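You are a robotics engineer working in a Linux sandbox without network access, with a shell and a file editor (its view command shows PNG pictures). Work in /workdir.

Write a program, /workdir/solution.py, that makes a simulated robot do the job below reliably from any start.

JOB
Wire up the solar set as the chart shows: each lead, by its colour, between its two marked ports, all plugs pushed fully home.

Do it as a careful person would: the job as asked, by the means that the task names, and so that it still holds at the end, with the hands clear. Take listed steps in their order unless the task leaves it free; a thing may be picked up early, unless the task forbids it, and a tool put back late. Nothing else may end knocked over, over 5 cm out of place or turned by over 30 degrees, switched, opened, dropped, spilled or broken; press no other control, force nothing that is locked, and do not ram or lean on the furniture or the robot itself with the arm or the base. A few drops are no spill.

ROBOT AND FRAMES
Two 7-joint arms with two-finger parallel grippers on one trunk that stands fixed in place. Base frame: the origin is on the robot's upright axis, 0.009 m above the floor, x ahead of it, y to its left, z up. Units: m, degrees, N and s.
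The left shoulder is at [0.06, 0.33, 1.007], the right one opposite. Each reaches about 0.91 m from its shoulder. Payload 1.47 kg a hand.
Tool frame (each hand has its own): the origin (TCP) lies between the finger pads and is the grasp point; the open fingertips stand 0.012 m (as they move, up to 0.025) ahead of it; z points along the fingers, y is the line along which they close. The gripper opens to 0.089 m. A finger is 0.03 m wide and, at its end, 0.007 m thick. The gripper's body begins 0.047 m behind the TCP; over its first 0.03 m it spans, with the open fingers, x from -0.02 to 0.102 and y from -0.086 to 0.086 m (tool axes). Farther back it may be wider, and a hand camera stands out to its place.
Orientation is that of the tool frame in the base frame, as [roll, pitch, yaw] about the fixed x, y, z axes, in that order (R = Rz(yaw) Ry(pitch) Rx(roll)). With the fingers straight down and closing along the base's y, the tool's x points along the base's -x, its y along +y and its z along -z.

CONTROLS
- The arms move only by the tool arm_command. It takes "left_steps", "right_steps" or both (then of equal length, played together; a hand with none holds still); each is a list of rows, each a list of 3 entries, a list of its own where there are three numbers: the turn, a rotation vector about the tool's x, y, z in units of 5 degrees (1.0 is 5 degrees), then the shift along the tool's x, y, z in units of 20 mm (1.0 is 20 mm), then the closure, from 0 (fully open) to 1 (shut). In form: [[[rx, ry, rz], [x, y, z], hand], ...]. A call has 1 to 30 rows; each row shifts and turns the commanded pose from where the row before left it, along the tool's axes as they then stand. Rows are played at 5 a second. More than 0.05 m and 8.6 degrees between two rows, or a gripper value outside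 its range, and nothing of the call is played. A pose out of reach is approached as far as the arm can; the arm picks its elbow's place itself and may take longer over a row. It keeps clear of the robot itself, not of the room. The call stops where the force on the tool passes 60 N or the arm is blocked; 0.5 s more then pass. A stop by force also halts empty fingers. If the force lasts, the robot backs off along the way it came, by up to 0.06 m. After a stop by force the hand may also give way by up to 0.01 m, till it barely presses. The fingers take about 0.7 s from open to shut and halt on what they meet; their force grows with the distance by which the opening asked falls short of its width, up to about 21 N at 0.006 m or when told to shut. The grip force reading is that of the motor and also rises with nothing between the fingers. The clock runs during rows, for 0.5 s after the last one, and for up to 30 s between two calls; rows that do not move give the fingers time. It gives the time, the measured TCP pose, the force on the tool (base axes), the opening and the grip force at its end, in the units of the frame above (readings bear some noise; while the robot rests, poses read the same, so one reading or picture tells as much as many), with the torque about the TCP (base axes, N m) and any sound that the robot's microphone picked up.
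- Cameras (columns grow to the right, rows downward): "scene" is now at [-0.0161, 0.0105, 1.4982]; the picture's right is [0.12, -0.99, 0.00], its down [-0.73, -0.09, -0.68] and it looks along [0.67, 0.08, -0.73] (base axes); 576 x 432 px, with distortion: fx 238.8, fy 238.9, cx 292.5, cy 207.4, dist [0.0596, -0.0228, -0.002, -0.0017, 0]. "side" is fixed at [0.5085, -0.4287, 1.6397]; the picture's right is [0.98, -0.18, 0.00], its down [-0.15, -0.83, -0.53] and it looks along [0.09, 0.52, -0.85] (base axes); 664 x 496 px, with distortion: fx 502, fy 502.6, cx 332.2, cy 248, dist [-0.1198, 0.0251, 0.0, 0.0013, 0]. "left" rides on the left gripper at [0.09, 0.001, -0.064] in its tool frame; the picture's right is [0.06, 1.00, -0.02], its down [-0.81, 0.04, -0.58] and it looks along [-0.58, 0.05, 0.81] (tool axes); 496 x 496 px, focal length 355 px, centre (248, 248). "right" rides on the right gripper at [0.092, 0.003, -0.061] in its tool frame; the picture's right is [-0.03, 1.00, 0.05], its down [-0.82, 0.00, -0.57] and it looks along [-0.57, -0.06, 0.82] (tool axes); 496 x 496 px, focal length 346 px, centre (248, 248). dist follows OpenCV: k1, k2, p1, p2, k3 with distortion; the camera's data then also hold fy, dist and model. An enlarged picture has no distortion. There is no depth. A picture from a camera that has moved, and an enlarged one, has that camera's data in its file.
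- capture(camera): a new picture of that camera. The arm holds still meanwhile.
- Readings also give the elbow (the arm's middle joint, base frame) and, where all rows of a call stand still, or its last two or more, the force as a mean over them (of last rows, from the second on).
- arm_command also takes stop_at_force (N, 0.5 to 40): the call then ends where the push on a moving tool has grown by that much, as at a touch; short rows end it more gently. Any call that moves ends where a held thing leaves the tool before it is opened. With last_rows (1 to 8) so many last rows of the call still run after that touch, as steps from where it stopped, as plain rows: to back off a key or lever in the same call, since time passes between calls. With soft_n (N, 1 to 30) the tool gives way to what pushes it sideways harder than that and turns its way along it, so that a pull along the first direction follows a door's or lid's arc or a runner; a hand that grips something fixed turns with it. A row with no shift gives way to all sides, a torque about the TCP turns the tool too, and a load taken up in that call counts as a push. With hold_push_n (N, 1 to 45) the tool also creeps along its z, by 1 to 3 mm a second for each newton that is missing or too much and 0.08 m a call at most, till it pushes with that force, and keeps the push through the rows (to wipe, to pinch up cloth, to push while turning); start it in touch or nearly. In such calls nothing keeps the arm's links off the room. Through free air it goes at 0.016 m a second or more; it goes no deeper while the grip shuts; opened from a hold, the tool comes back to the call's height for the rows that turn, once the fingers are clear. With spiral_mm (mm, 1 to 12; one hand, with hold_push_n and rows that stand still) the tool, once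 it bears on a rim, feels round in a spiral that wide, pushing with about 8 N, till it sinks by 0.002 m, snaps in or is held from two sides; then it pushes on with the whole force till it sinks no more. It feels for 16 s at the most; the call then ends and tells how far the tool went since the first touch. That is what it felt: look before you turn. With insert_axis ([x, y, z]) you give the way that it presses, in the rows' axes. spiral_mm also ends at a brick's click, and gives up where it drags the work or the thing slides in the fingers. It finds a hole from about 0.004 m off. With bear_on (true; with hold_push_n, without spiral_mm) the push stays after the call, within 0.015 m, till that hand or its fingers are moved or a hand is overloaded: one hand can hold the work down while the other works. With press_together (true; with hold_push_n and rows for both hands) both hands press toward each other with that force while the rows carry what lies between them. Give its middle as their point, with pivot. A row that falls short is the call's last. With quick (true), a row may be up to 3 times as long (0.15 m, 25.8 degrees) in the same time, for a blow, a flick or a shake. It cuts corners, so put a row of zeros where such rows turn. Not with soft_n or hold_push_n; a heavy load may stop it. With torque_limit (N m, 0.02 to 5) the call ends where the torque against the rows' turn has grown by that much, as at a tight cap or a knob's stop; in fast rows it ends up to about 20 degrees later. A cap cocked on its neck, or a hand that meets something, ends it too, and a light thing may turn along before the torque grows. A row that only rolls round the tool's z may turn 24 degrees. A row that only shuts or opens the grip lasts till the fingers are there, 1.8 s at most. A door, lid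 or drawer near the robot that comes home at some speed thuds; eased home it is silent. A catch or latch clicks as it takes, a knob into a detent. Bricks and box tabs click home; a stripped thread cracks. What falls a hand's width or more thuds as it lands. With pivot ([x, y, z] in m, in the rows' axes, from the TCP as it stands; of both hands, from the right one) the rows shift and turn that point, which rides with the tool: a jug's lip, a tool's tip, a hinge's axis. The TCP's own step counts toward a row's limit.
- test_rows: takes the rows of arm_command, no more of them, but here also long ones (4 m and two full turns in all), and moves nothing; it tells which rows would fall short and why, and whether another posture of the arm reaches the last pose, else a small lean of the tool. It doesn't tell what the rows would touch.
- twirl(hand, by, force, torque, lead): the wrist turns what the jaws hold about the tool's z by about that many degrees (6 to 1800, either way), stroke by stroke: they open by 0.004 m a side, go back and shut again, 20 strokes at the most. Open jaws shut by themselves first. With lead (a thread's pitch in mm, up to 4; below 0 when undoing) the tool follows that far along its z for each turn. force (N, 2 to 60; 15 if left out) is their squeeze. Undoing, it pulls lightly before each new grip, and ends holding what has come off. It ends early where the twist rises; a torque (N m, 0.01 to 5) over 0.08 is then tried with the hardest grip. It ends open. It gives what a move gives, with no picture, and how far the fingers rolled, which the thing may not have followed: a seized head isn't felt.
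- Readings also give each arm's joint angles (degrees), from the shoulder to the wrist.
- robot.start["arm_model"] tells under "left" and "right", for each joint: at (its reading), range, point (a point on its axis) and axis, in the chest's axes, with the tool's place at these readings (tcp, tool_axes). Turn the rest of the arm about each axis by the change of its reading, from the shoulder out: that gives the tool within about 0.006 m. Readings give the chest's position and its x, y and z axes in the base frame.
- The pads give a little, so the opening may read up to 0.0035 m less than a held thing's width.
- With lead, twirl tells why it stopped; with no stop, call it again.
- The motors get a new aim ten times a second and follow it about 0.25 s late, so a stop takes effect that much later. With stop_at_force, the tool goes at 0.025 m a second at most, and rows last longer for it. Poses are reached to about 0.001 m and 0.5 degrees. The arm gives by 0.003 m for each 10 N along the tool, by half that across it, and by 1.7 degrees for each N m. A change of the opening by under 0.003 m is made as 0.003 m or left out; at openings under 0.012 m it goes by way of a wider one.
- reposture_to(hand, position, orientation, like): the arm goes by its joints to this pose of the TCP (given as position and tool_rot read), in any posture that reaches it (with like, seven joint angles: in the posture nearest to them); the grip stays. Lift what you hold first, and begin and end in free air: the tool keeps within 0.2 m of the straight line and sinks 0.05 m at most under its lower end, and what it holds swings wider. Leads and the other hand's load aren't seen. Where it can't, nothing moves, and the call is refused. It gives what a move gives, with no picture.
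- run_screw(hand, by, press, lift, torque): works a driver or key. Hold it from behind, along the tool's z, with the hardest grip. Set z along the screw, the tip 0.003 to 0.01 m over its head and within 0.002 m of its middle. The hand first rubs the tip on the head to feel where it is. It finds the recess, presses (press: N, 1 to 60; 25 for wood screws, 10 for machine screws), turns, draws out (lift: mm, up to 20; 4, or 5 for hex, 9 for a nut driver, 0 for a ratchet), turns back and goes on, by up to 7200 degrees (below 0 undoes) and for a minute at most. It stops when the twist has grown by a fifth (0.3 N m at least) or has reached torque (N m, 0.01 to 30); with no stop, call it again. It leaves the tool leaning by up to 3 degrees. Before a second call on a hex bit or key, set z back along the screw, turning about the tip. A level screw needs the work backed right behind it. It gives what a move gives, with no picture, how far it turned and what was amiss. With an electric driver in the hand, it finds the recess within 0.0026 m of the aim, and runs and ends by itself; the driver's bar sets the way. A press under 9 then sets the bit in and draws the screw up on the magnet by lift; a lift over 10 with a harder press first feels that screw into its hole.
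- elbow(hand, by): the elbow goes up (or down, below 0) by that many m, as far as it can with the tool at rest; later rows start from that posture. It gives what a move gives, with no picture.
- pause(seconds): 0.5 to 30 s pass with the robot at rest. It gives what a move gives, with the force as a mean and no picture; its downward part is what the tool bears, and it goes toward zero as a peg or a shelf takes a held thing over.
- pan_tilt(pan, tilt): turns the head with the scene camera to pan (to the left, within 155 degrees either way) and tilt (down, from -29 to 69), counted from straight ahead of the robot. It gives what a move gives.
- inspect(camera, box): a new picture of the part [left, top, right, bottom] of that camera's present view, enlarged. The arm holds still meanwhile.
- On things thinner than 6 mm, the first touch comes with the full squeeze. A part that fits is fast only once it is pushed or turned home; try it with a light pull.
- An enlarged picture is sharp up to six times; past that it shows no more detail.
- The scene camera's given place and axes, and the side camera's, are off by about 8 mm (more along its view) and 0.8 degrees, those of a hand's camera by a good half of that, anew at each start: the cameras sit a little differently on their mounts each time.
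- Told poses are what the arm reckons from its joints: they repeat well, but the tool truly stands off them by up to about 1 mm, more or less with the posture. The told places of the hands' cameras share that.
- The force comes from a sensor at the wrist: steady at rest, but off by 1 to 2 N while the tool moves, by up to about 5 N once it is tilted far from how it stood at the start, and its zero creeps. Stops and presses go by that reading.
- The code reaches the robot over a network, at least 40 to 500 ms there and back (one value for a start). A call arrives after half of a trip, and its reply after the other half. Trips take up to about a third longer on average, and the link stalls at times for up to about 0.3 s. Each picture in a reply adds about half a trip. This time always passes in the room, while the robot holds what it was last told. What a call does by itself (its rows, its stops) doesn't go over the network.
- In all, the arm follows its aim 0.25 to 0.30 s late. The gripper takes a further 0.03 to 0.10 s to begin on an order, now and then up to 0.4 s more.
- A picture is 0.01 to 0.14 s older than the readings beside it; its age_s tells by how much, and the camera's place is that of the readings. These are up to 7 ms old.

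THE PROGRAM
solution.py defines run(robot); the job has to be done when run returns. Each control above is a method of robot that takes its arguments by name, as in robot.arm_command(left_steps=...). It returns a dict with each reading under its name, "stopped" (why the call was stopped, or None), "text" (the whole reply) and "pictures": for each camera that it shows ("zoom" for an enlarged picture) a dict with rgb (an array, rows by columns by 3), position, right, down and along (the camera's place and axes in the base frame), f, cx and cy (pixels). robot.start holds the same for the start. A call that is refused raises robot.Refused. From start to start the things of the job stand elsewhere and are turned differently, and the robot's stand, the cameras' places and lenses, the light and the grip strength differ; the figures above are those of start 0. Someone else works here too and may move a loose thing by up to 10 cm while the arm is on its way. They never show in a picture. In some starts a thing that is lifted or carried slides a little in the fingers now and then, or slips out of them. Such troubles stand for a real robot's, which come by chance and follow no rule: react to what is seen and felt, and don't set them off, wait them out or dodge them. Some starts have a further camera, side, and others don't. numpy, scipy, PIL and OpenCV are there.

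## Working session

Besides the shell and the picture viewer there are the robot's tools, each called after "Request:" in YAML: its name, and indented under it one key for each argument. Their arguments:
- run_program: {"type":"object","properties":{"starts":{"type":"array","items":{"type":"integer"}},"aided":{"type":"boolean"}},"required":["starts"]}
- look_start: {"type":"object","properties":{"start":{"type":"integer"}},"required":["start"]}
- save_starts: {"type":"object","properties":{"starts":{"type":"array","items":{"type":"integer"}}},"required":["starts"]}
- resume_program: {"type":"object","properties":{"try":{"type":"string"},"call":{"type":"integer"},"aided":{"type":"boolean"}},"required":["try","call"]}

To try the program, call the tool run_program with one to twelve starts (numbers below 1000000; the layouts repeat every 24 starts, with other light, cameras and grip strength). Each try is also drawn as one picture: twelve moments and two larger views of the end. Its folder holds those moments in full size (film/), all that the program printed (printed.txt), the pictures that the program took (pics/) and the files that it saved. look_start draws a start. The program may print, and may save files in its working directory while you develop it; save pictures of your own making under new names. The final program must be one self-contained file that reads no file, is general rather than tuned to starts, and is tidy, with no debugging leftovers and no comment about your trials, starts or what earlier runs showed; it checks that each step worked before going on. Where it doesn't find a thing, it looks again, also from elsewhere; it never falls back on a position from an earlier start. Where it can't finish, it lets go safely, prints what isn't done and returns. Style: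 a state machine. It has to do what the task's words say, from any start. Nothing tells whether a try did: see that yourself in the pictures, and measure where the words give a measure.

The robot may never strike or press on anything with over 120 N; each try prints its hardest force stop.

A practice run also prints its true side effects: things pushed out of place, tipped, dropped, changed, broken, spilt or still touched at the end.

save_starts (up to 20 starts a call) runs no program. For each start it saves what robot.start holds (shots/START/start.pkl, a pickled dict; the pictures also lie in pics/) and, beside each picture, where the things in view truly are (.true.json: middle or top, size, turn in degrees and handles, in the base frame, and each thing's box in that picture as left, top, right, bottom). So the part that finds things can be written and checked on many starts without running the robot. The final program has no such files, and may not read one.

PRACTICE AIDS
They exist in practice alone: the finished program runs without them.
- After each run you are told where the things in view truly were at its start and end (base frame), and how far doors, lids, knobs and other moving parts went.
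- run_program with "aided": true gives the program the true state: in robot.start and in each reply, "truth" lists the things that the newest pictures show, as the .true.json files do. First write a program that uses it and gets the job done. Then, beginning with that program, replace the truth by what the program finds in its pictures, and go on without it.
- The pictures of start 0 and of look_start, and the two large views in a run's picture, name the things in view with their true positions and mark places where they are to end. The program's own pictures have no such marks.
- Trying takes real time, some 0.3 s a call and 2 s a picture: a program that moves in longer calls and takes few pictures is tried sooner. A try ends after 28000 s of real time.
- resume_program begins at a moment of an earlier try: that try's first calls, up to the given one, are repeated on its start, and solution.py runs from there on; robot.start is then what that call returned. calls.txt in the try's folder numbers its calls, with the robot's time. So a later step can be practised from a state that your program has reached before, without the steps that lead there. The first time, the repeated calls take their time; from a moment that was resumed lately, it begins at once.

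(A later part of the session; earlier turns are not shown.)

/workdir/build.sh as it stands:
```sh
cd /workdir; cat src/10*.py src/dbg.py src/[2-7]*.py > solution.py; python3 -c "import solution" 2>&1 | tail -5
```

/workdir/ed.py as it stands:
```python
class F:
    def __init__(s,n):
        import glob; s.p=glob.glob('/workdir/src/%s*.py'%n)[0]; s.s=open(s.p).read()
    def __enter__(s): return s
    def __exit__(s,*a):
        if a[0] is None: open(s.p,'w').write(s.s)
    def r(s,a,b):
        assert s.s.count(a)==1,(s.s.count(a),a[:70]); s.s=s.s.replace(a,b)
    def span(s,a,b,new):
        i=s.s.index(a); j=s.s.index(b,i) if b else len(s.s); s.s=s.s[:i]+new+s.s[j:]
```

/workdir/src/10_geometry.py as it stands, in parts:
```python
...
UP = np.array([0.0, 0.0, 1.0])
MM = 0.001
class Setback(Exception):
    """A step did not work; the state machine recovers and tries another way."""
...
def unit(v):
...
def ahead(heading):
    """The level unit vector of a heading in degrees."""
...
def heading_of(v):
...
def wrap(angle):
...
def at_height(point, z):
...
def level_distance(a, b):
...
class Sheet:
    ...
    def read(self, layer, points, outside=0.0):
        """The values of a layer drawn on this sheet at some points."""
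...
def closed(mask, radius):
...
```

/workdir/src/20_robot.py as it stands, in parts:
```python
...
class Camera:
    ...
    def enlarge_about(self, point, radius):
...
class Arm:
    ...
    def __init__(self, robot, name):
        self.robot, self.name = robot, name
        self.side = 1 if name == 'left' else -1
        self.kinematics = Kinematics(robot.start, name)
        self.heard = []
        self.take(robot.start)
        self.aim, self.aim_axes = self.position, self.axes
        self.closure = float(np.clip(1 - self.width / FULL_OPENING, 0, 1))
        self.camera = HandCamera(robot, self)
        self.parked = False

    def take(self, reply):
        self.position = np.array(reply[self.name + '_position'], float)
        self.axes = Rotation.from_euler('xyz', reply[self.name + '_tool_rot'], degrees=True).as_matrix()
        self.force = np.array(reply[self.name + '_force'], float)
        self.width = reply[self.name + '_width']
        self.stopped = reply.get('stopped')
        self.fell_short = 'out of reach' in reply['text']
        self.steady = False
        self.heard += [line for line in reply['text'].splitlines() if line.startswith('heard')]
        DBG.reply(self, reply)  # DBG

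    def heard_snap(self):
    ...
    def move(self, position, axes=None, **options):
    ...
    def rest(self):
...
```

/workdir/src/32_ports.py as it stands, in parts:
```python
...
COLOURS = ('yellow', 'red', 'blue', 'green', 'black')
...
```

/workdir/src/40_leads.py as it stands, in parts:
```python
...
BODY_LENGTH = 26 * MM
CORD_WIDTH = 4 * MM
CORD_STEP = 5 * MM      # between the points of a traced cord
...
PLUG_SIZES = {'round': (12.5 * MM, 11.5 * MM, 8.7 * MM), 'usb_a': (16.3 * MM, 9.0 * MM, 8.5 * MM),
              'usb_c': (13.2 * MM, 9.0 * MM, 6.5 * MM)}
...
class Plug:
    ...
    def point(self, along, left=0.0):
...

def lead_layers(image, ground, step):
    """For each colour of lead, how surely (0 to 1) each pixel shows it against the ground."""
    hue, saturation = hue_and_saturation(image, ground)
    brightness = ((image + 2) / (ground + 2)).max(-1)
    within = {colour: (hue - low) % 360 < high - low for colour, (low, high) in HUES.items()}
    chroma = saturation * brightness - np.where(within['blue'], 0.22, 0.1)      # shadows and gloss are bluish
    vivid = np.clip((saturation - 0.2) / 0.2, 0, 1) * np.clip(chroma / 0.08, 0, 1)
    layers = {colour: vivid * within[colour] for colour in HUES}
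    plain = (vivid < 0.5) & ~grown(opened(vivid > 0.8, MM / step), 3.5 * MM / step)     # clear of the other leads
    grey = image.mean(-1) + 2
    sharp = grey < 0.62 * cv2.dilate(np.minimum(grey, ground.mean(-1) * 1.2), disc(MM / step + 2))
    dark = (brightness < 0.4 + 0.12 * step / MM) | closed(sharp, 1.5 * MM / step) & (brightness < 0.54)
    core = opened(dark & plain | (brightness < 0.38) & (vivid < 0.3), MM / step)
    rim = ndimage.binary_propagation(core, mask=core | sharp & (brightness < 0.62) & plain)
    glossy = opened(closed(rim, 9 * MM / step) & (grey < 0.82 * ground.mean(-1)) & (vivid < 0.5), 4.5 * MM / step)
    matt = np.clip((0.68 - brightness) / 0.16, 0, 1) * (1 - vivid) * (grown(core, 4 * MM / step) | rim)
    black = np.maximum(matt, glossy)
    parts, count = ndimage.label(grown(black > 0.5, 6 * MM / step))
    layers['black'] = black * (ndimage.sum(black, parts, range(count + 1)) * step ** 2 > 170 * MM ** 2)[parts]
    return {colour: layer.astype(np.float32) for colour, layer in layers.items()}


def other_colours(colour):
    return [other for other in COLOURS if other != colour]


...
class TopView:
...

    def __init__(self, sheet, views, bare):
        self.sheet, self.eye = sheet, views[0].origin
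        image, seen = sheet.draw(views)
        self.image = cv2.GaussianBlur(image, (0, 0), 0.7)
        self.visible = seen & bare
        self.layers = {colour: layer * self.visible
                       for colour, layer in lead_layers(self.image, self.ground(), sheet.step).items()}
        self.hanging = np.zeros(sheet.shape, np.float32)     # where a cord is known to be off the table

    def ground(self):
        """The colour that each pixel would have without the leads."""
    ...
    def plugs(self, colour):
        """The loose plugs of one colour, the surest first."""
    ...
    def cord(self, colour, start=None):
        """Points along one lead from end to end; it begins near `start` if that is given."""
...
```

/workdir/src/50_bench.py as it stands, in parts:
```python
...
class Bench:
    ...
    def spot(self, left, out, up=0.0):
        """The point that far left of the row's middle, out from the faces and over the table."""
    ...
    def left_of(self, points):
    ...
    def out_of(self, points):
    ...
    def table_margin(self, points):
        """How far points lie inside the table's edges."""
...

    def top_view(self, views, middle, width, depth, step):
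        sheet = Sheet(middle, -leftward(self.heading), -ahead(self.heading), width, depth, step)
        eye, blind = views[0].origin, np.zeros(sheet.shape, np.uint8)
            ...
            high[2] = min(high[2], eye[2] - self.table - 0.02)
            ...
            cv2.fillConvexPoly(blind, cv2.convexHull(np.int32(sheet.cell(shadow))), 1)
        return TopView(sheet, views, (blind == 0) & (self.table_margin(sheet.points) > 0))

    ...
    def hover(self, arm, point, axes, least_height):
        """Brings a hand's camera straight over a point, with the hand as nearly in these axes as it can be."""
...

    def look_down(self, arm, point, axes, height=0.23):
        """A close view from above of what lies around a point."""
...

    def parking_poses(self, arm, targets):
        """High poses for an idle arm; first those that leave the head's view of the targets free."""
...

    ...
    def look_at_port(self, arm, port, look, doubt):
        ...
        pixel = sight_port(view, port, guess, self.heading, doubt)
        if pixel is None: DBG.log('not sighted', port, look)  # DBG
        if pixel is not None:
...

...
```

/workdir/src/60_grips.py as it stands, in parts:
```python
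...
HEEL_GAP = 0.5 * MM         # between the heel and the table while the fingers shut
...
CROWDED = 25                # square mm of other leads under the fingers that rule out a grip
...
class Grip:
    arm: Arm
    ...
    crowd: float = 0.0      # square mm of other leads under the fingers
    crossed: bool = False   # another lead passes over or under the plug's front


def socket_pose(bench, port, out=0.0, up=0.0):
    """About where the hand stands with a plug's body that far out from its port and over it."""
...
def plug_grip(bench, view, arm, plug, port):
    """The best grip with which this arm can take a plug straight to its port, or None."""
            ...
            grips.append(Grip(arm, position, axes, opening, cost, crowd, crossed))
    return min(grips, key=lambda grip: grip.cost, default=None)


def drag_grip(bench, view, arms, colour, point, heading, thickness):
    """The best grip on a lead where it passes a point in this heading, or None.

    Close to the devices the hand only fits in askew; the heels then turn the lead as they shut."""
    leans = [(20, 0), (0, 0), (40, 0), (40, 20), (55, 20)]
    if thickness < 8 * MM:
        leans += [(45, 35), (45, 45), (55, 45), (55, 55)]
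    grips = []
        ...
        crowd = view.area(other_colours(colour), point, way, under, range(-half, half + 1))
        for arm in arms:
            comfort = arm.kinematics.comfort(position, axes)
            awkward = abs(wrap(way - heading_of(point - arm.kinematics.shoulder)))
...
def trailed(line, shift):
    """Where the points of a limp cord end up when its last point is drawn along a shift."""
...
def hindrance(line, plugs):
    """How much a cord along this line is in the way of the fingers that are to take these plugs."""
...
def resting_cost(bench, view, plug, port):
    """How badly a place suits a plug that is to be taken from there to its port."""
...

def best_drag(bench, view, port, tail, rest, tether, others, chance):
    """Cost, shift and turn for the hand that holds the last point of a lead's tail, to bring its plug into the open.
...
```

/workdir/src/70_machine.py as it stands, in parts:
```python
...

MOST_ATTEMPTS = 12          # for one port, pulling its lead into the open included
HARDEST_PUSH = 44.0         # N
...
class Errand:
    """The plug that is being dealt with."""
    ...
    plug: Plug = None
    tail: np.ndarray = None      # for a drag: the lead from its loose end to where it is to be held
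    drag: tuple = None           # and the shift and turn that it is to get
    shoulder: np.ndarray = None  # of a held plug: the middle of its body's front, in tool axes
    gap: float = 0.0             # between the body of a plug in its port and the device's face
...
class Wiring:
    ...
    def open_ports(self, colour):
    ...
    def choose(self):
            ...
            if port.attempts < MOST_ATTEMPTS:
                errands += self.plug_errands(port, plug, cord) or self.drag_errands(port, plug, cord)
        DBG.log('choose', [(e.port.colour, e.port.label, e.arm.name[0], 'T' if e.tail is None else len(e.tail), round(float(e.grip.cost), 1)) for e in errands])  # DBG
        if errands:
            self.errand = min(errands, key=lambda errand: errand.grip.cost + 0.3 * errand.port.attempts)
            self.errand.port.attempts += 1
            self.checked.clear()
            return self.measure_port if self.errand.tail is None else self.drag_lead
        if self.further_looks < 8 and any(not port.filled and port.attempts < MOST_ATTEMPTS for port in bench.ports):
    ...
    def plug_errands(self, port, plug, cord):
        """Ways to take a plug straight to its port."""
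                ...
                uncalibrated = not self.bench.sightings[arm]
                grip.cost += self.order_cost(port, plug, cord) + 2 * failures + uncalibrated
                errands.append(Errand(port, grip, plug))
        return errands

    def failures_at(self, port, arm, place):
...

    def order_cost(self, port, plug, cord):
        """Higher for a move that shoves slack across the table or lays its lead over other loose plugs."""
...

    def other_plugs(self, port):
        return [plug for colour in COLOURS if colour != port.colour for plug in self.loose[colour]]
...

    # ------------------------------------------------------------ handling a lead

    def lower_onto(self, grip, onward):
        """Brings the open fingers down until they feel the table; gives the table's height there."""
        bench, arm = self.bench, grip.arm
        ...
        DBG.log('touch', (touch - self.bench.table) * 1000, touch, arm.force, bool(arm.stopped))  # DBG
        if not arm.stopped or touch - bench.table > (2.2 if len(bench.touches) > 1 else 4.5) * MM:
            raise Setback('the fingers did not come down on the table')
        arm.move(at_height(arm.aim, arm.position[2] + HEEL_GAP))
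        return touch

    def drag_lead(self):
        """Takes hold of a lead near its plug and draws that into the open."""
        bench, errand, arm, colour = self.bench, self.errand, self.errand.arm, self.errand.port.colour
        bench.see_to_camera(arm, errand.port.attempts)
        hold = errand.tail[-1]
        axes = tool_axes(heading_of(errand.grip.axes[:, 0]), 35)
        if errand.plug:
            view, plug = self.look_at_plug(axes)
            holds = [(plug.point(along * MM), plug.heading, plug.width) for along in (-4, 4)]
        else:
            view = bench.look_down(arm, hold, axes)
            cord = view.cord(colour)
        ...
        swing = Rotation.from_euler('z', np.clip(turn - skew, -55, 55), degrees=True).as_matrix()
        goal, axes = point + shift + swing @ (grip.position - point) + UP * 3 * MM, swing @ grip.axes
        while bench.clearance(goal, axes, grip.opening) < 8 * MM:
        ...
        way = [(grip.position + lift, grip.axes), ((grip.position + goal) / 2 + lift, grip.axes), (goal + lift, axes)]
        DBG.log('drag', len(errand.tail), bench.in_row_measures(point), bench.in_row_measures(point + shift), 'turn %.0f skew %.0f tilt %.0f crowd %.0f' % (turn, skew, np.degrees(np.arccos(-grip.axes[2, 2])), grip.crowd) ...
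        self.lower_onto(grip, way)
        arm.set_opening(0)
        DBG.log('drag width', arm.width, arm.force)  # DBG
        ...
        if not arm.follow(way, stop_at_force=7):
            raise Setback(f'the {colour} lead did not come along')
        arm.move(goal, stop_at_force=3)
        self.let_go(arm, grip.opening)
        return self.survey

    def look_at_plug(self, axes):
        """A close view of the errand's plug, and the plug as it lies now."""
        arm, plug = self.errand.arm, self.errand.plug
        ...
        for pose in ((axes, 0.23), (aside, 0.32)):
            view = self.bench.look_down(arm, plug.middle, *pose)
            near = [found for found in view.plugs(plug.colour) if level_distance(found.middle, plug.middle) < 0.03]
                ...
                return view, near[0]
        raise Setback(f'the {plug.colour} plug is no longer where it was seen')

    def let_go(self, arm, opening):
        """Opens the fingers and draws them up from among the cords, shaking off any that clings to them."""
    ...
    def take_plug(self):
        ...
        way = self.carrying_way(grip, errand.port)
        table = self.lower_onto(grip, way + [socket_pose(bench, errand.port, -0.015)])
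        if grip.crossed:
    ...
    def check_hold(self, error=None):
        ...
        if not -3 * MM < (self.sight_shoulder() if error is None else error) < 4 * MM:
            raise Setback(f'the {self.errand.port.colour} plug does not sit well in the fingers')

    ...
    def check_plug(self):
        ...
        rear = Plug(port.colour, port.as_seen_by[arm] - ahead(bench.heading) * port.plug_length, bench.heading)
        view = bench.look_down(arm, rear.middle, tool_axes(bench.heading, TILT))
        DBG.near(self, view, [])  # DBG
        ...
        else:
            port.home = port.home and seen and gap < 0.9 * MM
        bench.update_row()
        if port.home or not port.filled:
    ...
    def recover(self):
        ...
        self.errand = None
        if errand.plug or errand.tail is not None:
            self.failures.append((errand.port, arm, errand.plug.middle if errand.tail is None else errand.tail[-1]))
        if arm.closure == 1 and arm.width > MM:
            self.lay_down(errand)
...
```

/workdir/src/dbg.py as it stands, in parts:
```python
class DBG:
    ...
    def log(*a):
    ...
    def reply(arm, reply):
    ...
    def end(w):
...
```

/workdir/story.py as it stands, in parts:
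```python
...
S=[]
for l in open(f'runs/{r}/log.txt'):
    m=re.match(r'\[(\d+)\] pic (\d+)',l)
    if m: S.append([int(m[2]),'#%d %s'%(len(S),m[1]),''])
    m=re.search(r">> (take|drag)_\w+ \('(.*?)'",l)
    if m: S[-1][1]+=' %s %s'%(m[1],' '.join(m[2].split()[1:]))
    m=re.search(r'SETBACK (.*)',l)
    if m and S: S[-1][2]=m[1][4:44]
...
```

View /tmp/m.png

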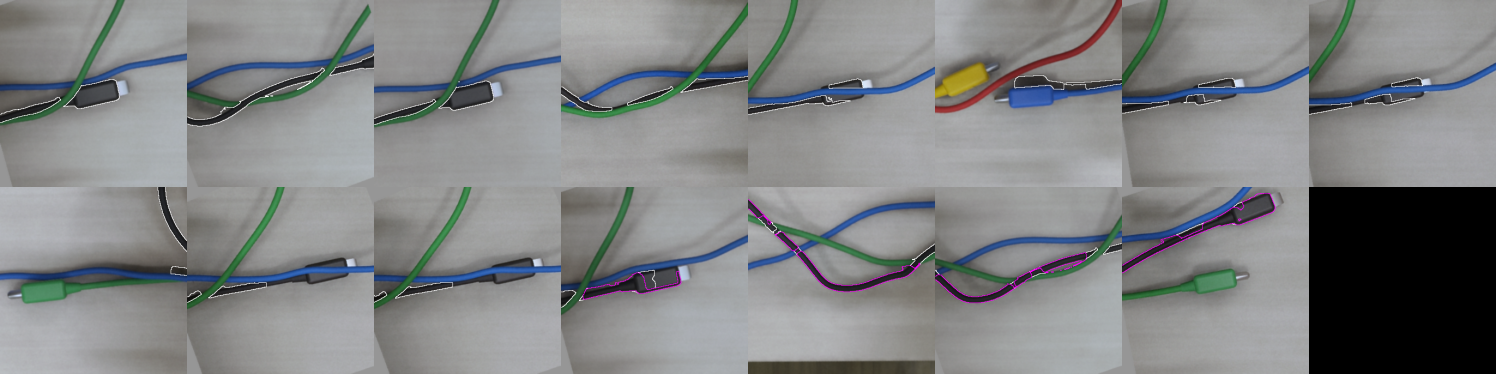

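```bash
cd /workdir && python3 - <<'E'
from ed import F
with F('40') as f:
    f.r('''def lead_layers(image, ground, step):
    """For each colour of lead, how surely (0 to 1) each pixel shows it against the ground."""''',
'''def lead_layers(image, ground, step, black_expected):
    """For each colour of lead, how surely (0 to 1) each pixel shows it against the ground.

    What is dark beside another lead counts as its shadow, unless the black lead is expected there."""''')
    f.r("(brightness < 0.38) & (vivid < 0.3), MM / step)","(brightness < 0.42) & (vivid < 0.3) & black_expected, MM / step)")
    f.span("    layers['black'] = black * (ndimage","def other_colours",'''    areas = ndimage.sum(black, parts, range(count + 1)) * (step / MM) ** 2
    layers['black'] = black * (areas > (100 if black_expected else 220))[parts]
    cover = np.max(list(layers.values()), 0)        # a plug goes on under a cord that lies on it
    return {colour: np.maximum(layer, cover * closed(layer > 0.5, 3 * MM / step)).astype(np.float32)
            for colour, layer in layers.items()}


''')
    f.r("def __init__(self, sheet, views, bare):","def __init__(self, sheet, views, bare, sought):")
    f.r("""        self.layers = {colour: layer * self.visible
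                       for colour, layer in lead_layers(self.image, self.ground(), sheet.step).items()}
""","""        layers = lead_layers(self.image, self.ground(), sheet.step, sought == 'black')
        self.layers = {colour: layer * self.visible for colour, layer in layers.items()}
""")
with F('50') as f:
    f.r("def top_view(self, views, middle, width, depth, step):","def top_view(self, views, middle, width, depth, step, sought=None):")
    f.r("(self.table_margin(sheet.points) > 0))","(self.table_margin(sheet.points) > 0), sought)")
    f.span("    def look_down(","    def parking_poses",'''    def look_down(self, arm, colour, point, axes, height=0.23):
        """A close view from above of the lead that is thought to be at a point."""
        self.hover(arm, point, axes, height)
        view = arm.camera.enlarge_about(point, 0.07)
        return self.top_view([view], point + UP * MM, 0.12, 0.12, 0.35 * MM, colour)

''')
    f.r("        if pixel is None: DBG.log","        if pixel is None and doubt > 0.007: DBG.log")
with F('20') as f:
    f.r("""        self.heard = []
""","""        self.heard = []
        self.heard_pop = False      # whether a plug has ever come out of its port while this arm moved
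""")
    f.r("""        DBG.reply(self, reply)  # DBG
""","""        self.heard_pop |= 'pop' in ' '.join(self.heard)
        DBG.reply(self, reply)  # DBG
""")
with F('60') as f:
    f.r("""    crossed: bool = False   # another lead passes over or under the plug's front
""","""    crossed: bool = False   # another lead passes over or under the plug's front
    raised: bool = False    # the fingers are to shut above the cords that lie beside a plug
""")
    f.r("""    Close to the devices the hand only fits in askew; the heels then turn the lead as they shut.\"\"\"
    leans = [(20, 0), (0, 0), (40, 0), (40, 20), (55, 20)]
    if thickness < 8 * MM:
""","""    Close to the devices the hand only fits in askew; the heels then turn the lead as they shut.\"\"\"
    leans, on_plug = [(20, 0), (0, 0), (40, 0), (40, 20), (55, 20)], thickness > 2 * CORD_WIDTH
    if not on_plug:
""")
    f.span("        for arm in arms:\n            comfort = arm.kinematics.comfort(position, axes)","    return min(grips, key=lambda grip: grip.cost, default=None)\n\n\ndef trailed",'''        raised = on_plug and crowd > 10
        unease = min(crowd / 60, 2) + 0.5 + tilt / 30 if raised else min(crowd / 20, 6) + abs(tilt - 20) / 60
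        for arm in arms:
            comfort = arm.kinematics.comfort(position, axes)
            awkward = abs(wrap(way - heading_of(point - arm.kinematics.shoulder)))
            cost = unease + (skew / 45) ** 2 + max(0.08 - comfort, 0) * 25 + max(awkward - 90, 0) / 60
            if comfort > 0.01:
                grips.append(Grip(arm, position, axes, opening, cost, crowd, raised=raised))
''')
    f.span("def best_drag(",None,'''def end_plug(colour, line):
    """The plug with which a lead along this line begins."""
    return Plug(colour, line[0] + unit(line[1] - line[0]) * BODY_LENGTH / 2, heading_of(line[0] - line[1]))


def shoved(line, shift):
    """Where a springy cord ends up when its first point is shifted: it bends sideways, but passes a push on."""
    following = np.clip(1 - np.arange(len(line)) * CORD_STEP / 0.25, 0, 1)[:, None]
    along = unit(line[min(40, len(line) - 1)] - line[0])
    push = along * max(shift @ along, 0)
    return line + push + following * (shift - push)


def nears_edge(bench, line, moved):
    """Whether a move takes a part of a lead close to the table's edge, or farther over it."""
    return np.any(bench.table_margin(moved) < np.minimum(bench.table_margin(line) - 2 * MM, 0.03))


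def best_drag(bench, view, port, tail, rest, tether, others, chance):
    """Cost, shift and turn for the hand that holds the last point of a lead's tail, to bring its plug into the open.

    `rest` is the lead beyond the hold, `tether` the place where that is fast, if it is."""
    hold = tail[-1]
    links = tail[np.unique(np.linspace(0, len(tail) - 1, max(len(tail) // 6, 2)).astype(int))]
    to_port = wrap(bench.heading - heading_of(links[0] - links[1]))
    hindrance_now = hindrance(np.vstack([tail, rest]), others)
    best = (np.inf, np.zeros(3), 0.0)
    for left, out in itertools.product(np.arange(-0.12, 0.121, 0.03), np.arange(0.055, 0.176, 0.02)):
        goal = at_height(bench.spot(bench.left_of(hold) + left, out), hold[2])
        shift = goal - hold
        if bench.table_margin(goal) < 0.02 or not 0.02 < np.linalg.norm(shift) < 0.135:
            continue
        if tether is not None and level_distance(goal, tether) > max(0.85 * len(rest) * CORD_STEP,
                                                                     level_distance(hold, tether)):
            continue
        limp, beyond = trailed(links, shift), shoved(rest, shift)
        brushed = view.sheet.read(view.hanging, np.linspace(hold, goal, 12)).mean()
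        hugging = np.clip((0.045 - bench.out_of(limp)) / 0.03, 0, 1).sum()
        base = (np.linalg.norm(shift) * (6 + 50 * brushed) + 8 * level_distance(beyond[-1], rest[-1]) + 0.7 * hugging
                + 1.5 * (hindrance(np.vstack([limp, beyond]), others) - hindrance_now) + chance())
        for turn in (0.0, float(np.clip(to_port, -35, 35))):
            stiff = goal + Rotation.from_euler('z', turn, degrees=True).apply(links - hold)
            swung = goal + Rotation.from_euler('z', turn / 3, degrees=True).apply(beyond[:30] - goal)
            if tether is None and (nears_edge(bench, rest, beyond) or nears_edge(bench, rest[:30], swung)
                                   or nears_edge(bench, tail[::-1], shoved(tail[::-1], shift))):
                continue
            cost = base + abs(turn) / 200
            for line in (stiff if len(tail) < 40 else limp, limp if len(tail) > 12 else links + shift):
                plug = end_plug(port.colour, line)
                cost += resting_cost(bench, view, plug, port) / 2 + level_distance(plug.middle, port.point)
            best = min(best, (cost, shift, turn), key=lambda option: option[0])
    return best


def best_clearing(bench, line, index, plug, others, chance):
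    """Cost, shift and turn for the hand that holds a lead at one of its points, to take it off another's plug."""
    following = np.exp(-0.5 * ((np.arange(len(line)) - index) * CORD_STEP / 0.06) ** 2)[:, None]
    across = heading_of(line[index + 2] - line[index - 2]) + 90
    best = (np.inf, np.zeros(3), 0.0)
    for turn, length in itertools.product((-30, 0, 30, 150, 180, 210), (0.035, 0.05)):
        shift = ahead(across + turn) * length
        moved = line + following * shift
        if bench.out_of(moved[index]) > 0.05 and not nears_edge(bench, line, moved):
            stretch = np.linalg.norm(np.diff(moved, axis=0), axis=1).sum() - (len(line) - 1) * CORD_STEP
            cost = 1.5 * hindrance(moved, [plug]) + hindrance(moved, others) - hindrance(line, others)
            best = min(best, (cost + 30 * max(stretch, 0) + chance(), shift, 0.0), key=lambda option: option[0])
    return best
''')
with F('70') as f:
    f.r("MOST_ATTEMPTS = 12 ","MOST_ATTEMPTS = 20 ")
    f.r("""    tail: np.ndarray = None      # for a drag: the lead from its loose end to where it is to be held
    drag: tuple = None           # and the shift and turn that it is to get
""","""    hold: np.ndarray = None      # where the fingers are to take hold
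    dragged: str = ''            # for a drag: the colour of the lead that is to be moved
    drag: tuple = None           # and the shift and turn that it is to get
""")
    f.r("""                errands += self.plug_errands(port, plug, cord) or self.drag_errands(port, plug, cord)
""","""                errands += (self.plug_errands(port, plug, cord)
                            or self.drag_errands(port, plug, cord) + self.clearing_errands(port, plug, cord))
""")
    f.r("'T' if e.tail is None else len(e.tail), round","'T' if not e.dragged else 'P' if e.plug else e.dragged[:3], round")
    f.r("key=lambda errand: errand.grip.cost + 0.3 * errand.port.attempts)","key=lambda errand: errand.grip.cost + 0.4 * errand.port.attempts)")
    f.r("return self.measure_port if self.errand.tail is None else self.drag_lead","return self.drag_lead if self.errand.dragged else self.measure_port")
    f.r("""                grip.cost += self.order_cost(port, plug, cord) + 2 * failures + uncalibrated
                errands.append(Errand(port, grip, plug))
""","""                grip.cost += self.order_cost(port) + self.aftermath(port, plug, cord) + 2 * failures + uncalibrated
                errands.append(Errand(port, grip, plug, plug.middle))
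""")
    f.span("    def order_cost(","    def other_plugs(",'''    def order_cost(self, port):
        """Higher for a lead that will hang around others which are not yet done."""
        low, high = sorted(self.bench.left_of(end.point) for end in (port, self.partner(port)))
        return 6 * len({other.colour for other in self.bench.ports
                        if not other.filled and low < self.bench.left_of(other.point) < high})

    def aftermath(self, port, plug, cord):
        """Higher for a move that shoves slack across the table, buries the other end or covers other plugs."""
        bench, outward, partner = self.bench, -ahead(self.bench.heading), self.partner(port)
        far_end, cost = partner.point, 0.0
        if not partner.filled and len(cord) > 30:
            links = cord[:14:-4]
            drawn = trailed(links, at_height(port.point + outward * 0.075 - links[-1], 0))
            before, after = (resting_cost(bench, self.view, end_plug(port.colour, line), partner)
                             for line in (links, drawn))
            slack = level_distance(plug.middle, cord[-1]) - level_distance(port.point + outward * 0.07, cord[-1])
            far_end, cost = drawn[0], 20 * max(slack - 0.05, 0) + 0.5 * np.clip(after - before, 0, 5)
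        bow = 0.17 if partner.filled else 0.11
        corners = [port.point, port.point + outward * bow, far_end + outward * bow * partner.filled, far_end]
        t = np.linspace(0, 1, 40)[:, None]
        curve = np.hstack([(1 - t) ** 3, 3 * t * (1 - t) ** 2, 3 * t ** 2 * (1 - t), t ** 3]) @ corners
        return cost + 3.5 * hindrance(curve, self.other_plugs(port.colour))

''')
    f.span("    def other_plugs(","    # ------------------------------------------------------------ handling a lead",'''    def other_plugs(self, *colours):
        return [plug for colour in COLOURS if colour not in colours for plug in self.loose[colour]]

    def chance(self, port):
        """A random cost that grows with the attempts, so that what has not helped is not done over and over."""
        return self.dice.random() * 0.2 * port.attempts

    def drag_errands(self, port, plug, cord):
        """Ways to take hold of a lead near a plug that cannot be taken where it lies, and to move it."""
        bench, partner, chance = self.bench, self.partner(port), functools.partial(self.chance, port)
        holds = [(cord[:i + 1], heading_of(cord[i - 2] - cord[i + 2]), CORD_WIDTH)
                 for i in range(9 if plug else 4, len(cord) - 8, 2) if cord[i, 2] < bench.table + 0.015]
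        if plug and len(cord) > 8:
            body = plug.point(np.array([BODY_LENGTH / 2, -2 * MM]))
            holds.insert(0, (body, plug.heading, PLUG_SIZES[port.kind][0]))
        grips = []
        for tail, heading, thickness in holds:
            if len(tail) > 44 and len(grips) > 2:
                break
            grip = drag_grip(bench, self.view, bench.arms, port.colour, tail[-1], heading, thickness)
            if grip:
                grip.cost += 1.2 + len(tail) / 12 + 2 * self.failures_at(port, grip.arm, tail[-1]) + chance()
                grips.append((grip, tail))
        cornered = plug and not any(plug_grip(bench, self.view, arm, plug, port) for arm in bench.arms)
        errands = []
        for grip, tail in sorted(grips, key=lambda option: option[0].cost)[:3]:
            cost, *drag = best_drag(bench, self.view, port, tail, cord[len(tail) + 1:],
                                    partner.point if partner.filled else None, self.other_plugs(port.colour), chance)
            if cornered and port.attempts < 5 and grip.crowd < CROWDED:
                grip.cost = (grip.cost + cost) / 5 - 3
            else:
                grip.cost += cost + self.order_cost(port)
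            if cost < np.inf:
                errands.append(Errand(port, grip, plug if len(tail) == 2 else None, tail[-1], port.colour, drag))
        return errands

    def clearing_errands(self, port, plug, cord):
        """Ways to move other leads off a plug, or off the end of a lead where its plug must be."""
        bench, chance, errands = self.bench, functools.partial(self.chance, port), []
        plug = plug or (end_plug(port.colour, cord[::4]) if len(cord) > 4 else None)
        for colour in other_colours(port.colour) if plug else ():
            line = self.cords[colour] if len(self.open_ports(colour)) < 2 else self.view.cord(colour)
            if len(line) < 20 or hindrance(line, [plug]) < 1:
                continue
            options = [(drag_grip(bench, self.view, bench.arms, colour, line[i], heading_of(line[i - 2] - line[i + 2]),
                                  CORD_WIDTH), i) for i in range(10, len(line) - 10, 2)
                       if level_distance(line[i], plug.middle) < 0.07]
            for grip, i in sorted((option for option in options if option[0]), key=lambda option: option[0].cost)[:5]:
                cost, *drag = best_clearing(bench, line, i, plug, self.other_plugs(colour, port.colour), chance)
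                grip.cost += 3.5 + cost + 2 * self.failures_at(port, grip.arm, line[i]) + self.order_cost(port)
                if cost < np.inf:
                    errands.append(Errand(port, grip, None, line[i], colour, drag))
        return errands

''')
    f.r("""        if not arm.stopped or touch - bench.table > (2.2 if len(bench.touches) > 1 else 4.5) * MM:
            raise Setback('the fingers did not come down on the table')
        arm.move(at_height(arm.aim, arm.position[2] + HEEL_GAP))
""","""        if not arm.stopped or touch - bench.table > highest:
            raise Setback('the fingers did not come down on the table')
        rise = max(bench.table + CORD_WIDTH - touch, 0.5 * MM) if grip.raised else 0.0
        arm.move(at_height(arm.aim, arm.position[2] + HEEL_GAP + rise))
""")
    f.r("""    def lower_onto(self, grip, onward):
        \"\"\"Brings the open fingers down until they feel the table; gives the table's height there.\"\"\"""",
"""    def lower_onto(self, grip, onward, highest):
        \"\"\"Brings the open fingers down until they touch, `highest` over the table at most; gives that height.\"\"\"""")
    f.r("table = self.lower_onto(grip, way + [socket_pose(bench, errand.port, -0.015)])",
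        "table = self.lower_onto(grip, way + [socket_pose(bench, errand.port, -0.015)],\n                                (2.2 if len(bench.touches) > 1 else 4.5) * MM)")
    f.r("        self.lower_onto(grip, way)\n","        self.lower_onto(grip, way, 9 * MM)\n")
    f.r('''"""Takes hold of a lead near its plug and draws that into the open."""
        bench, errand, arm, colour = self.bench, self.errand, self.errand.arm, self.errand.port.colour''',
'''"""Takes hold of a lead and moves it, so that a plug comes to lie in the open."""
        bench, errand, arm, colour = self.bench, self.errand, self.errand.arm, self.errand.dragged''')
    f.r("hold = errand.tail[-1]\n","hold = errand.hold\n")
    f.r("for along in (-4, 4)]","for along in (-4, 4, 10)]")
    f.r("plug.heading, plug.width) for along","plug.heading, max(plug.width, 0.011)) for along")
    f.r("bench.look_down(arm, hold, axes)","bench.look_down(arm, colour, hold, axes)")
    f.r("self.bench.look_down(arm, plug.middle, *pose)","self.bench.look_down(arm, plug.colour, plug.middle, *pose)")
    f.r("bench.look_down(arm, rear.middle,","bench.look_down(arm, port.colour, rear.middle,")
    f.r("DBG.log('drag', len(errand.tail),","DBG.log('drag', colour, bool(errand.plug), grip.raised,")
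    f.r("""        if errand.plug or errand.tail is not None:
            self.failures.append((errand.port, arm, errand.plug.middle if errand.tail is None else errand.tail[-1]))
""","""        if errand.hold is not None:
            self.failures.append((errand.port, arm, errand.hold))
""")
    f.r("""        self.let_go(arm, grip.opening)
        return self.survey
""","""        self.let_go(arm, grip.opening)
        if colour != errand.port.colour:      # should the cord spring back, another way is better
            self.failures.append((errand.port, arm, hold))
        return self.survey
""")
    f.r("goal, axes = point + shift + swing @ (grip.position - point) + UP * 3 * MM, swing @ grip.axes",
        "goal = point + shift + swing @ (grip.position - point) + UP * (3 * MM + CORD_WIDTH * grip.raised)\n        axes = swing @ grip.axes")
    f.r("""            port.home = port.home and seen and gap < 0.9 * MM
""","""            port.home = port.home and seen and gap < (1.2 if any(a.heard_pop for a in bench.arms) else 2.5) * MM
""")
with F('60') as f:
    f.r("""    leans, on_plug =""","""    if bench.table_margin(point) < 5 * MM:
        return None
    leans, on_plug =""")
E
sh build.sh; cd exp; python3 plan.py 3 2>&1 | tail -8 | cut -c1-300; cat ../runs/019_start27/steps.txt | cut -c1-170; grep -h -e ' [ac]:' ../runs/019_start{25,31,33}/steps.txt | cut -c1-150
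```

```text
('choose', [('yellow', 'SOLAR', 'l', 'T', 4.2), ('yellow', 'OUT', 'l', 'T', 5.6), ('red', 'CHARGE', 'l', 'T', 2.0), ('red', 'BATTERY', 'l', 'T', 5.3), ('blue', 'POWER', 'r', 'T', 24.6), ('blue', 'FAN', 'l', 'T', 18.6), ('blue', 'FAN', 'r', 'T', 19.9), ('green', 'POWER', 'l', 'T', 10.3), ('green', 'P
start0 2.0
('choose', [('yellow', 'SOLAR', 'r', 'P', 3.6), ('yellow', 'SOLAR', 'r', 'yel', -2.2), ('yellow', 'SOLAR', 'r', 'yel', -0.5), ('yellow', 'OUT', 'r', 'T', 4.5), ('red', 'CHARGE', 'r', 'T', 7.7), ('red', 'BATTERY', 'r', 'T', 5.1), ('blue', 'FAN', 'r', 'T', 18.2), ('green', 'POWER', 'r', 'T', 11.6), ('
start5 2.8
('choose', [('yellow', 'SOLAR', 'l', 'T', 2.6), ('yellow', 'OUT', 'l', 'T', 1.3), ('red', 'CHARGE', 'l', 'T', 5.7), ('red', 'CHARGE', 'r', 'T', 8.3), ('red', 'BATTERY', 'l', 'red', -2.4), ('red', 'BATTERY', 'l', 'red', -2.3), ('red', 'BATTERY', 'l', 'red', -2.3), ('blue', 'POWER', 'r', 'blu', -2.4),
start1 2.3

[154] FANPOW d: 6.3/5N(0,0) 4.8/10N(-0,-0) 4.1/13N(-0,-0) -0.1/12N(-0,-0)*
[240] BATLAM d: 7.2/5N(0,0) 5.5/9N(-0,-0) 4.3/13N(-0,-0) 0.9/12N(-0,-0)*
[328] LANPOW d: 7.1/6N(0,0) 5.6/11N(-0,0) 4.8/14N(0,0) 0.8/13N(0,-0)*
[410] BATCHA d: 6.9/4N(0,0) 5.3/9N(-0,-0) 4.6/12N(-0,-0) 1.2/12N(-0,-1)*
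[511] BATUSB a: 6.0/6N(0,0) 5.4/9N(0,-0) 3.1/11N(0,-1) 0.4/10N(0,-1)*
[651] BATFAN d: 6.8/5N(0,0) 5.3/9N(-0,-0) 4.6/12N(0,-1) 1.5/12N(0,-0) -0.3/14N(-0,0)*
[730] RADPOW c: 5.1/6N(0,0) 3.9/9N(1,-1) 3.3/12N(0,-2) 0.4/11N(0,-2)*
[808] CONBAT d: 7.2/5N(0,0) 5.6/7N(-0,-0) 4.7/10N(-0,-1) 3.7/14N(0,-1) -0.2/12N(0,-1)*
[879] PANOUT d: 7.6/8N(0,0) 7.4/13N(0,0) 7.7/16N(1,-0) 7.3/22N(1,-0)
[898] PANOUT d: 8.2/7N(0,0) 7.6/10N(-0,-1) 6.8/14N(0,-2) 6.7/20N(1,-2)
[918] PANOUT d: 8.6/8N(0,0) 8.6/12N(0,0) 8.5/19N(1,0)
[934] PANOUT d: 8.6/10N(0,0) 8.6/15N(0,-0) 8.4/19N(1,-0)
[951] PANOUT d: 7.7/5N(0,0) 6.4/6N(1,-0) 4.7/10N(2,-1) 4.0/13N(2,-1) 0.8/13N(2,-1)*
[1214] CONSOL d: 6.2/5N(0,0) 4.2/11N(-0,-0) 1.5/11N(0,-0) -0.4/16N(-0,-0)*
[652] BATUSB a: 7.0/7N(0,0) 6.8/14N(-0,0) 4.9/16N(0,0) 4.9/22N(0,-0) 4.4/26N(0,-2) 3.9/31N(1,-3) 3.4/31N(1,-3) -2.0/24N(0,1)*
[293] BATUSB a: 6.0/6N(0,0) 4.3/9N(-0,0) 1.2/8N(0,-1)*
[345] RADPOW c: 4.4/7N(0,0) 2.0/8N(0,-0)*
[1022] BATUSB a: 5.6/4N(0,0) 4.3/7N(-0,0) 1.4/9N(-0,-0) -0.1/11N(-0,-0)*
[1146] RADPOW c: 3.7/3N(0,0) 1.7/6N(0,-0) -0.6/8N(1,-0)*
```

```bash
cd /workdir && python3 - <<'E'
from ed import F
with F('60') as f:
    f.span("def nears_edge(","def best_drag(",'''def nears_edge(bench, line, moved):
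    """Whether a move takes a cord to the table's edge, or the plug at its end close to it."""
    margin = np.where(np.arange(len(line)) < len(line) - 8, 0.006, 0.025)
    return np.any(bench.table_margin(moved) < np.minimum(bench.table_margin(line) - 2 * MM, margin))


''')
    f.r("""            swung = goal + Rotation.from_euler('z', turn / 3, degrees=True).apply(beyond[:30] - goal)
            if tether is None and (nears_edge(bench, rest, beyond) or nears_edge(bench, rest[:30], swung)
""","""            swung = beyond + np.radians(turn) * np.cross(UP, beyond - goal) * following(rest)
            if tether is None and (nears_edge(bench, rest, beyond) or nears_edge(bench, rest, swung)
""")
    f.r('''def shoved(line, shift):''','''def following(line):
    """The share of a sideways move of a cord's first point that each of its points makes."""
    return np.clip(1 - np.arange(len(line)) * CORD_STEP / 0.25, 0, 1)[:, None]


def shoved(line, shift):''')
    f.r("""    following = np.clip(1 - np.arange(len(line)) * CORD_STEP / 0.25, 0, 1)[:, None]
    along""","    along")
    f.r("line + push + following * (shift - push)","line + push + following(line) * (shift - push)")
    f.r("    following = np.exp(","    bulge = np.exp(")
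    f.r("moved = line + following * shift","moved = line + bulge * shift")
with F('70') as f:
    f.r("tip - 2.7 * MM","tip - 2.3 * MM")
    f.r("((0, 1, 17), (0, 3.5, 17), (0, -2, 17), (3, 1, 17), (-3, 1, 17), (0, 1, 35))","((0, 1, 19), (0, 3.5, 19), (3, 1, 19), (-3, 1, 19), (0, -2, 19), (0, 1, 35))")
E
sh build.sh; cd exp; sed -i 's/\[:420\]/[:900]/' plan.py; python3 plan.py 2 2>&1 | tail -2 | cut -c1-500
```

```text
('choose', [('yellow', 'SOLAR', 'r', 'P', 3.6), ('yellow', 'SOLAR', 'r', 'yel', -2.2), ('yellow', 'SOLAR', 'r', 'yel', -0.5), ('yellow', 'OUT', 'r', 'T', 4.5), ('red', 'CHARGE', 'r', 'T', 7.7), ('red', 'BATTERY', 'r', 'T', 5.1), ('blue', 'POWER', 'r', 'blu', 0.9), ('blue', 'POWER', 'r', 'blu', 0.9), ('blue', 'POWER', 'r', 'blu', 0.8), ('blue', 'FAN', 'r', 'T', 18.2), ('green', 'POWER', 'r', 'T', 11.6), ('green', 'LAMP', 'r', 'T', 11.5), ('black', 'POWER', 'r', 'bla', -2.1), ('black', 'POWER', 'r
start5 2.9
```

Request:
run_program:
  starts: [29,25,36,38]

```text
start 29: the program ran to its end; ended at 1546 s after 1232 calls; force stops 0; side effects: none; picture: runs/020_start29/film.png
truly, at the start (base frame, m): yellow lead middle [0.747, -0.101, 0.737]; yellow plug middle [0.854, -0.004, 0.738], turned -49.0 degrees; yellow plug middle [0.645, -0.204, 0.739], turned 136.0 degrees; red lead middle [0.702, -0.159, 0.738]; red plug middle [0.765, -0.03, 0.738], turned -21.0 degrees; red plug middle [0.641, -0.286, 0.738], turned 143.0 degrees; blue lead middle [0.603, -0.325, 0.735]; blue plug middle [0.672, -0.066, 0.738], turned -29.0 degrees; blue plug middle [0.492, -0.57, 0.738], turned 132.0 degrees; green lead middle [0.404, -0.484, 0.735]; green plug middle [0.553, -0.366, 0.738], turned -62.0 degrees; green plug middle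 [0.341, -0.659, 0.738], turned 178.0 degrees; black lead middle [0.405, -0.564, 0.735]; black plug middle [0.486, -0.456, 0.736], turned -51.0 degrees; black plug middle [0.437, -0.682, 0.737], turned -138.0 degrees
truly, at the end (base frame, m): yellow lead middle [0.737, -0.136, 0.757]; yellow plug middle [0.837, -0.093, 0.77], turned -125.0 degrees; yellow plug middle [0.754, -0.208, 0.77], turned -125.0 degrees; red lead middle [0.664, -0.237, 0.759]; red plug middle [0.722, -0.254, 0.769], turned -126.0 degrees; red plug middle [0.667, -0.337, 0.769], turned -126.0 degrees; blue lead middle [0.446, -0.486, 0.746]; blue plug middle [0.639, -0.377, 0.769], turned -125.0 degrees; blue plug middle [0.404, -0.712, 0.769], turned -125.0 degrees; green lead middle [0.344, -0.524, 0.711]; green plug middle [0.299, -0.488, 0.547], turned 67.0 degrees; green plug middle [0.467, -0.62, 0.77], turned -129.0 degrees; black lead middle [0.482, -0.454, 0.764]; black plug middle [0.584, -0.456, 0.769], turned -125.0 degrees; black plug middle [0.517, -0.534, 0.775], turned -124.0 degrees
Not done: the green lead is not home in HOUSE BATTERY LAMP.

start 25: the program ran to its end; ended at 1508 s after 1191 calls; force stops 0; side effects: none; picture: runs/020_start25/film.png
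truly, at the start (base frame, m): yellow lead middle [0.609, 0.244, 0.751]; yellow plug middle [0.611, 0.386, 0.754], turned -17.0 degrees; yellow plug middle [0.642, 0.103, 0.754], turned -161.0 degrees; red lead middle [0.666, 0.139, 0.751]; red plug middle [0.716, 0.27, 0.754], turned -33.0 degrees; red plug middle [0.653, 0.001, 0.754], turned -164.0 degrees; blue lead middle [0.624, -0.083, 0.75]; blue plug middle [0.556, 0.194, 0.754], turned 14.0 degrees; blue plug middle [0.69, -0.361, 0.754], turned -167.0 degrees; green lead middle [0.612, -0.204, 0.752]; green plug middle [0.642, -0.012, 0.754], turned 11.0 degrees; green plug middle [0.6, -0.396, 0.754], turned -166.0 degrees; black lead middle [0.623, -0.283, 0.751]; black plug middle [0.665, -0.144, 0.753], turned -26.0 degrees; black plug middle [0.643, -0.423, 0.752], turned -160.0 degrees
truly, at the end (base frame, m): yellow lead middle [0.623, 0.254, 0.776]; yellow plug middle [0.695, 0.322, 0.786], turned -90.0 degrees; yellow plug middle [0.696, 0.181, 0.786], turned -90.0 degrees; red lead middle [0.624, 0.085, 0.776]; red plug middle [0.697, 0.124, 0.786], turned -89.0 degrees; red plug middle [0.7, 0.026, 0.786], turned -89.0 degrees; blue lead middle [0.602, -0.228, 0.763]; blue plug middle [0.701, -0.023, 0.786], turned -89.0 degrees; blue plug middle [0.707, -0.433, 0.786], turned -89.0 degrees; green lead middle [0.62, -0.2, 0.766]; green plug middle [0.702, -0.073, 0.786], turned -88.0 degrees; green plug middle [0.705, -0.323, 0.785], turned -89.0 degrees; black lead middle [0.622, -0.176, 0.779]; black plug middle [0.703, -0.122, 0.787], turned -89.0 degrees; black plug middle [0.7, -0.223, 0.787], turned -89.0 degrees

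start 36: the program ran to its end; ended at 1342 s after 993 calls; force stops 0; side effects: none; picture: runs/020_start36/film.png
truly, at the start (base frame, m): yellow lead middle [0.622, 0.076, 0.743]; yellow plug middle [0.645, 0.215, 0.745], turned 2.0 degrees; yellow plug middle [0.612, -0.067, 0.745], turned 179.0 degrees; red lead middle [0.662, 0.075, 0.743]; red plug middle [0.71, 0.212, 0.745], turned -16.0 degrees; red plug middle [0.627, -0.067, 0.745], turned 172.0 degrees; blue lead middle [0.598, -0.109, 0.742]; blue plug middle [0.566, 0.175, 0.745], turned 7.0 degrees; blue plug middle [0.613, -0.395, 0.745], turned -177.0 degrees; green lead middle [0.587, -0.359, 0.742]; green plug middle [0.599, -0.16, 0.745], turned -6.0 degrees; green plug middle [0.527, -0.545, 0.745], turned 142.0 degrees; black lead middle [0.632, -0.399, 0.742]; black plug middle [0.655, -0.251, 0.744], turned -9.0 degrees; black plug middle [0.609, -0.548, 0.744], turned 171.0 degrees
truly, at the end (base frame, m): yellow lead middle [0.656, 0.146, 0.769]; yellow plug middle [0.738, 0.2, 0.779], turned -98.0 degrees; yellow plug middle [0.717, 0.062, 0.779], turned -98.0 degrees; red lead middle [0.625, -0.026, 0.769]; red plug middle [0.708, 0.003, 0.779], turned -98.0 degrees; red plug middle [0.695, -0.089, 0.779], turned -99.0 degrees; blue lead middle [0.556, -0.326, 0.755]; blue plug middle [0.687, -0.14, 0.779], turned -98.0 degrees; blue plug middle [0.627, -0.546, 0.779], turned -99.0 degrees; green lead middle [0.576, -0.301, 0.765]; green plug middle [0.68, -0.19, 0.779], turned -99.0 degrees; green plug middle [0.643, -0.436, 0.779], turned -102.0 degrees; black lead middle [0.585, -0.281, 0.765]; black plug middle [0.672, -0.241, 0.779], turned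 -99.0 degrees; black plug middle [0.654, -0.338, 0.78], turned -97.0 degrees

start 38: the program ran to its end; ended at 1570 s after 1198 calls; force stops 0; side effects: none; picture: runs/020_start38/film.png
truly, at the start (base frame, m): yellow lead middle [0.512, 0.448, 0.741]; yellow plug middle [0.433, 0.571, 0.744], turned 28.0 degrees; yellow plug middle [0.579, 0.323, 0.744], turned -174.0 degrees; red lead middle [0.595, 0.422, 0.741]; red plug middle [0.567, 0.565, 0.744], turned 11.0 degrees; red plug middle [0.622, 0.279, 0.744], turned -170.0 degrees; blue lead middle [0.618, 0.195, 0.741]; blue plug middle [0.596, 0.48, 0.745], turned 3.0 degrees; blue plug middle [0.642, -0.089, 0.744], turned -175.0 degrees; green lead middle [0.634, 0.01, 0.743]; green plug middle [0.591, 0.171, 0.744], turned 61.0 degrees; green plug middle [0.597, -0.177, 0.744], turned -174.0 degrees; black lead middle [0.666, 0.061, 0.741]; black plug middle [0.639, 0.208, 0.743], turned 14.0 degrees; black plug middle [0.709, -0.079, 0.742], turned -156.0 degrees
truly, at the end (base frame, m): yellow lead middle [0.563, 0.48, 0.764]; yellow plug middle [0.62, 0.568, 0.777], turned -81.0 degrees; yellow plug middle [0.641, 0.429, 0.777], turned -81.0 degrees; red lead middle [0.595, 0.322, 0.766]; red plug middle [0.65, 0.371, 0.777], turned -82.0 degrees; red plug middle [0.664, 0.278, 0.776], turned -81.0 degrees; blue lead middle [0.608, 0.011, 0.754]; blue plug middle [0.672, 0.228, 0.777], turned -81.0 degrees; blue plug middle [0.734, -0.178, 0.777], turned -81.0 degrees; green lead middle [0.617, 0.044, 0.76]; green plug middle [0.68, 0.177, 0.777], turned -80.0 degrees; green plug middle [0.717, -0.069, 0.777], turned -82.0 degrees; black lead middle [0.617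, 0.065, 0.762]; black plug middle [0.687, 0.127, 0.777], turned -82.0 degrees; black plug middle [0.701, 0.029, 0.777], turned -81.0 degrees
```

```bash
cd /workdir && cat > tale.py <<'E'
# usage: tale.py 020 : one compact line of errands per start
import sys,re,glob
for r in sorted(glob.glob('/workdir/runs/%s*'%sys.argv[1])):
    out=[];n=-1
    for l in open(r+'/log.txt'):
        if '] pic ' in l: n+=1
        m=re.search(r">> (take|drag)_\w+ \('(.*?)'",l)
        if m: w=m[2].split(); out.append('%d%s%s'%(n,m[1][0].upper() if m[1]=='take' else 'd',(w[1] if w[-1]=='POWER' else w[-1]).lower()[:3]+('2' if w[-2:]==['FAN','POWER'] else '')))
        m=re.search(r'\] drag (\w+) (\w+) (\w+)',l)
        if m: out[-1]+='.'+('P' if m[2]=='True' else m[1][:3])+'^'*(m[3]=='True')
        m=re.search(r'SETBACK (.*)',l)
        if m:
            k=[v for k,v in {'no room':'room','no longer':'gone','cannot be taken':'lost','come down':'down','come along':'along','alone':'width','sit well':'sit','caught':'caught','missed':'missed','follow':'way'}.items() if k in m[1]]
            out.append('!'+(k[0] if k else m[1][:40]))
        if '] pushed' in l and 'snap' not in l: out.append('rim')
        if '] pressed' in l: out.append('PRESS')
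        if 'MSG' in l: out.append('{'+re.search(r"\['(.*?)'",l)[1][-60:][:28]+'}' if 'heard' in l else '{slip}' if 'left the tool' in l else '{msg}')
        if '>> look_again' in l: out.append('LOOK')
    print(r.split('_start')[1]+':',' '.join(out).replace(' !','!'))
E
python3 tale.py 020
```

```text
25: 0dfan2.blu 1dbat.red 2Tcha 3Trad 4Tusb!room 5Tbat 6Tout 7Tsol!room 8dsol.blu 9dsol.yel 10dsol.yel 11dsol.yel 12Tsol!width 13Tsol!width 14dusb.bla 15Tusb 16Tlam 17Tlan 18Tfan2 19Tfan 20dsol.yel 21Tsol!width 22Tsol!width 23dsol.yel 24dsol.yel 25dsol.yel 26dsol.yel 27dsol.yel 28Tsol
29: 0dsol.P 1drad.bla 2Tusb 3dfan2.blu 4dfan2.blu 5Trad 6Tbat 7Tcha 8Tsol 9Tout 10Tlan 11Tlam!room 12dlam.blu 13dlam.gre 14dlam.gre!along 15dlam.gre!along 16Tfan 17dfan2.P 18Tfan2 19dlam.gre!along 20dlam!lost 21dlam.gre 22dlam.gre!along 23dlam.gre!along 24dlam.gre!along 25dlam.gre 26dlam.gre!along 27dlam.gre 28dlam.gre!along 29dlam!lost 30dlam!lost 31dlam.gre!along 32dlam.gre!along 33dlam.gre!along
36: 0dusb.bla 1drad.bla 2Trad 3Tusb 4Tlan 5Tcha!room 6dcha.red 7Tcha rim {msg} rim PRESS 8Tout 9Tbat 10Tsol!room 11dsol.yel 12Tsol 13Tlam 14Tfan2!room 15dfan2.gre!along 16Tfan 17dfan2.P 18dfan2.P 19Tfan2
38: 0dlam.P 1drad.bla 2Trad 3Tusb!room 4Tout 5dusb.blu 6dfan.blu 7Tcha 8Tbat 9Tusb!room 10Tsol!room 11dsol.blu 12dusb.blu 13dsol.yel 14Tsol 15Tusb!room 16dusb.blu!missed 17Tlan 18dusb.blu!down 19Tlam 20dusb.blu!down 21dusb.red!down 22dusb.blu 23dusb.blu 24dusb.bla 25Tusb 26Tfan2!sit 27Tfan2 28Tfan!room 29dfan.blu 30Tfan
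```

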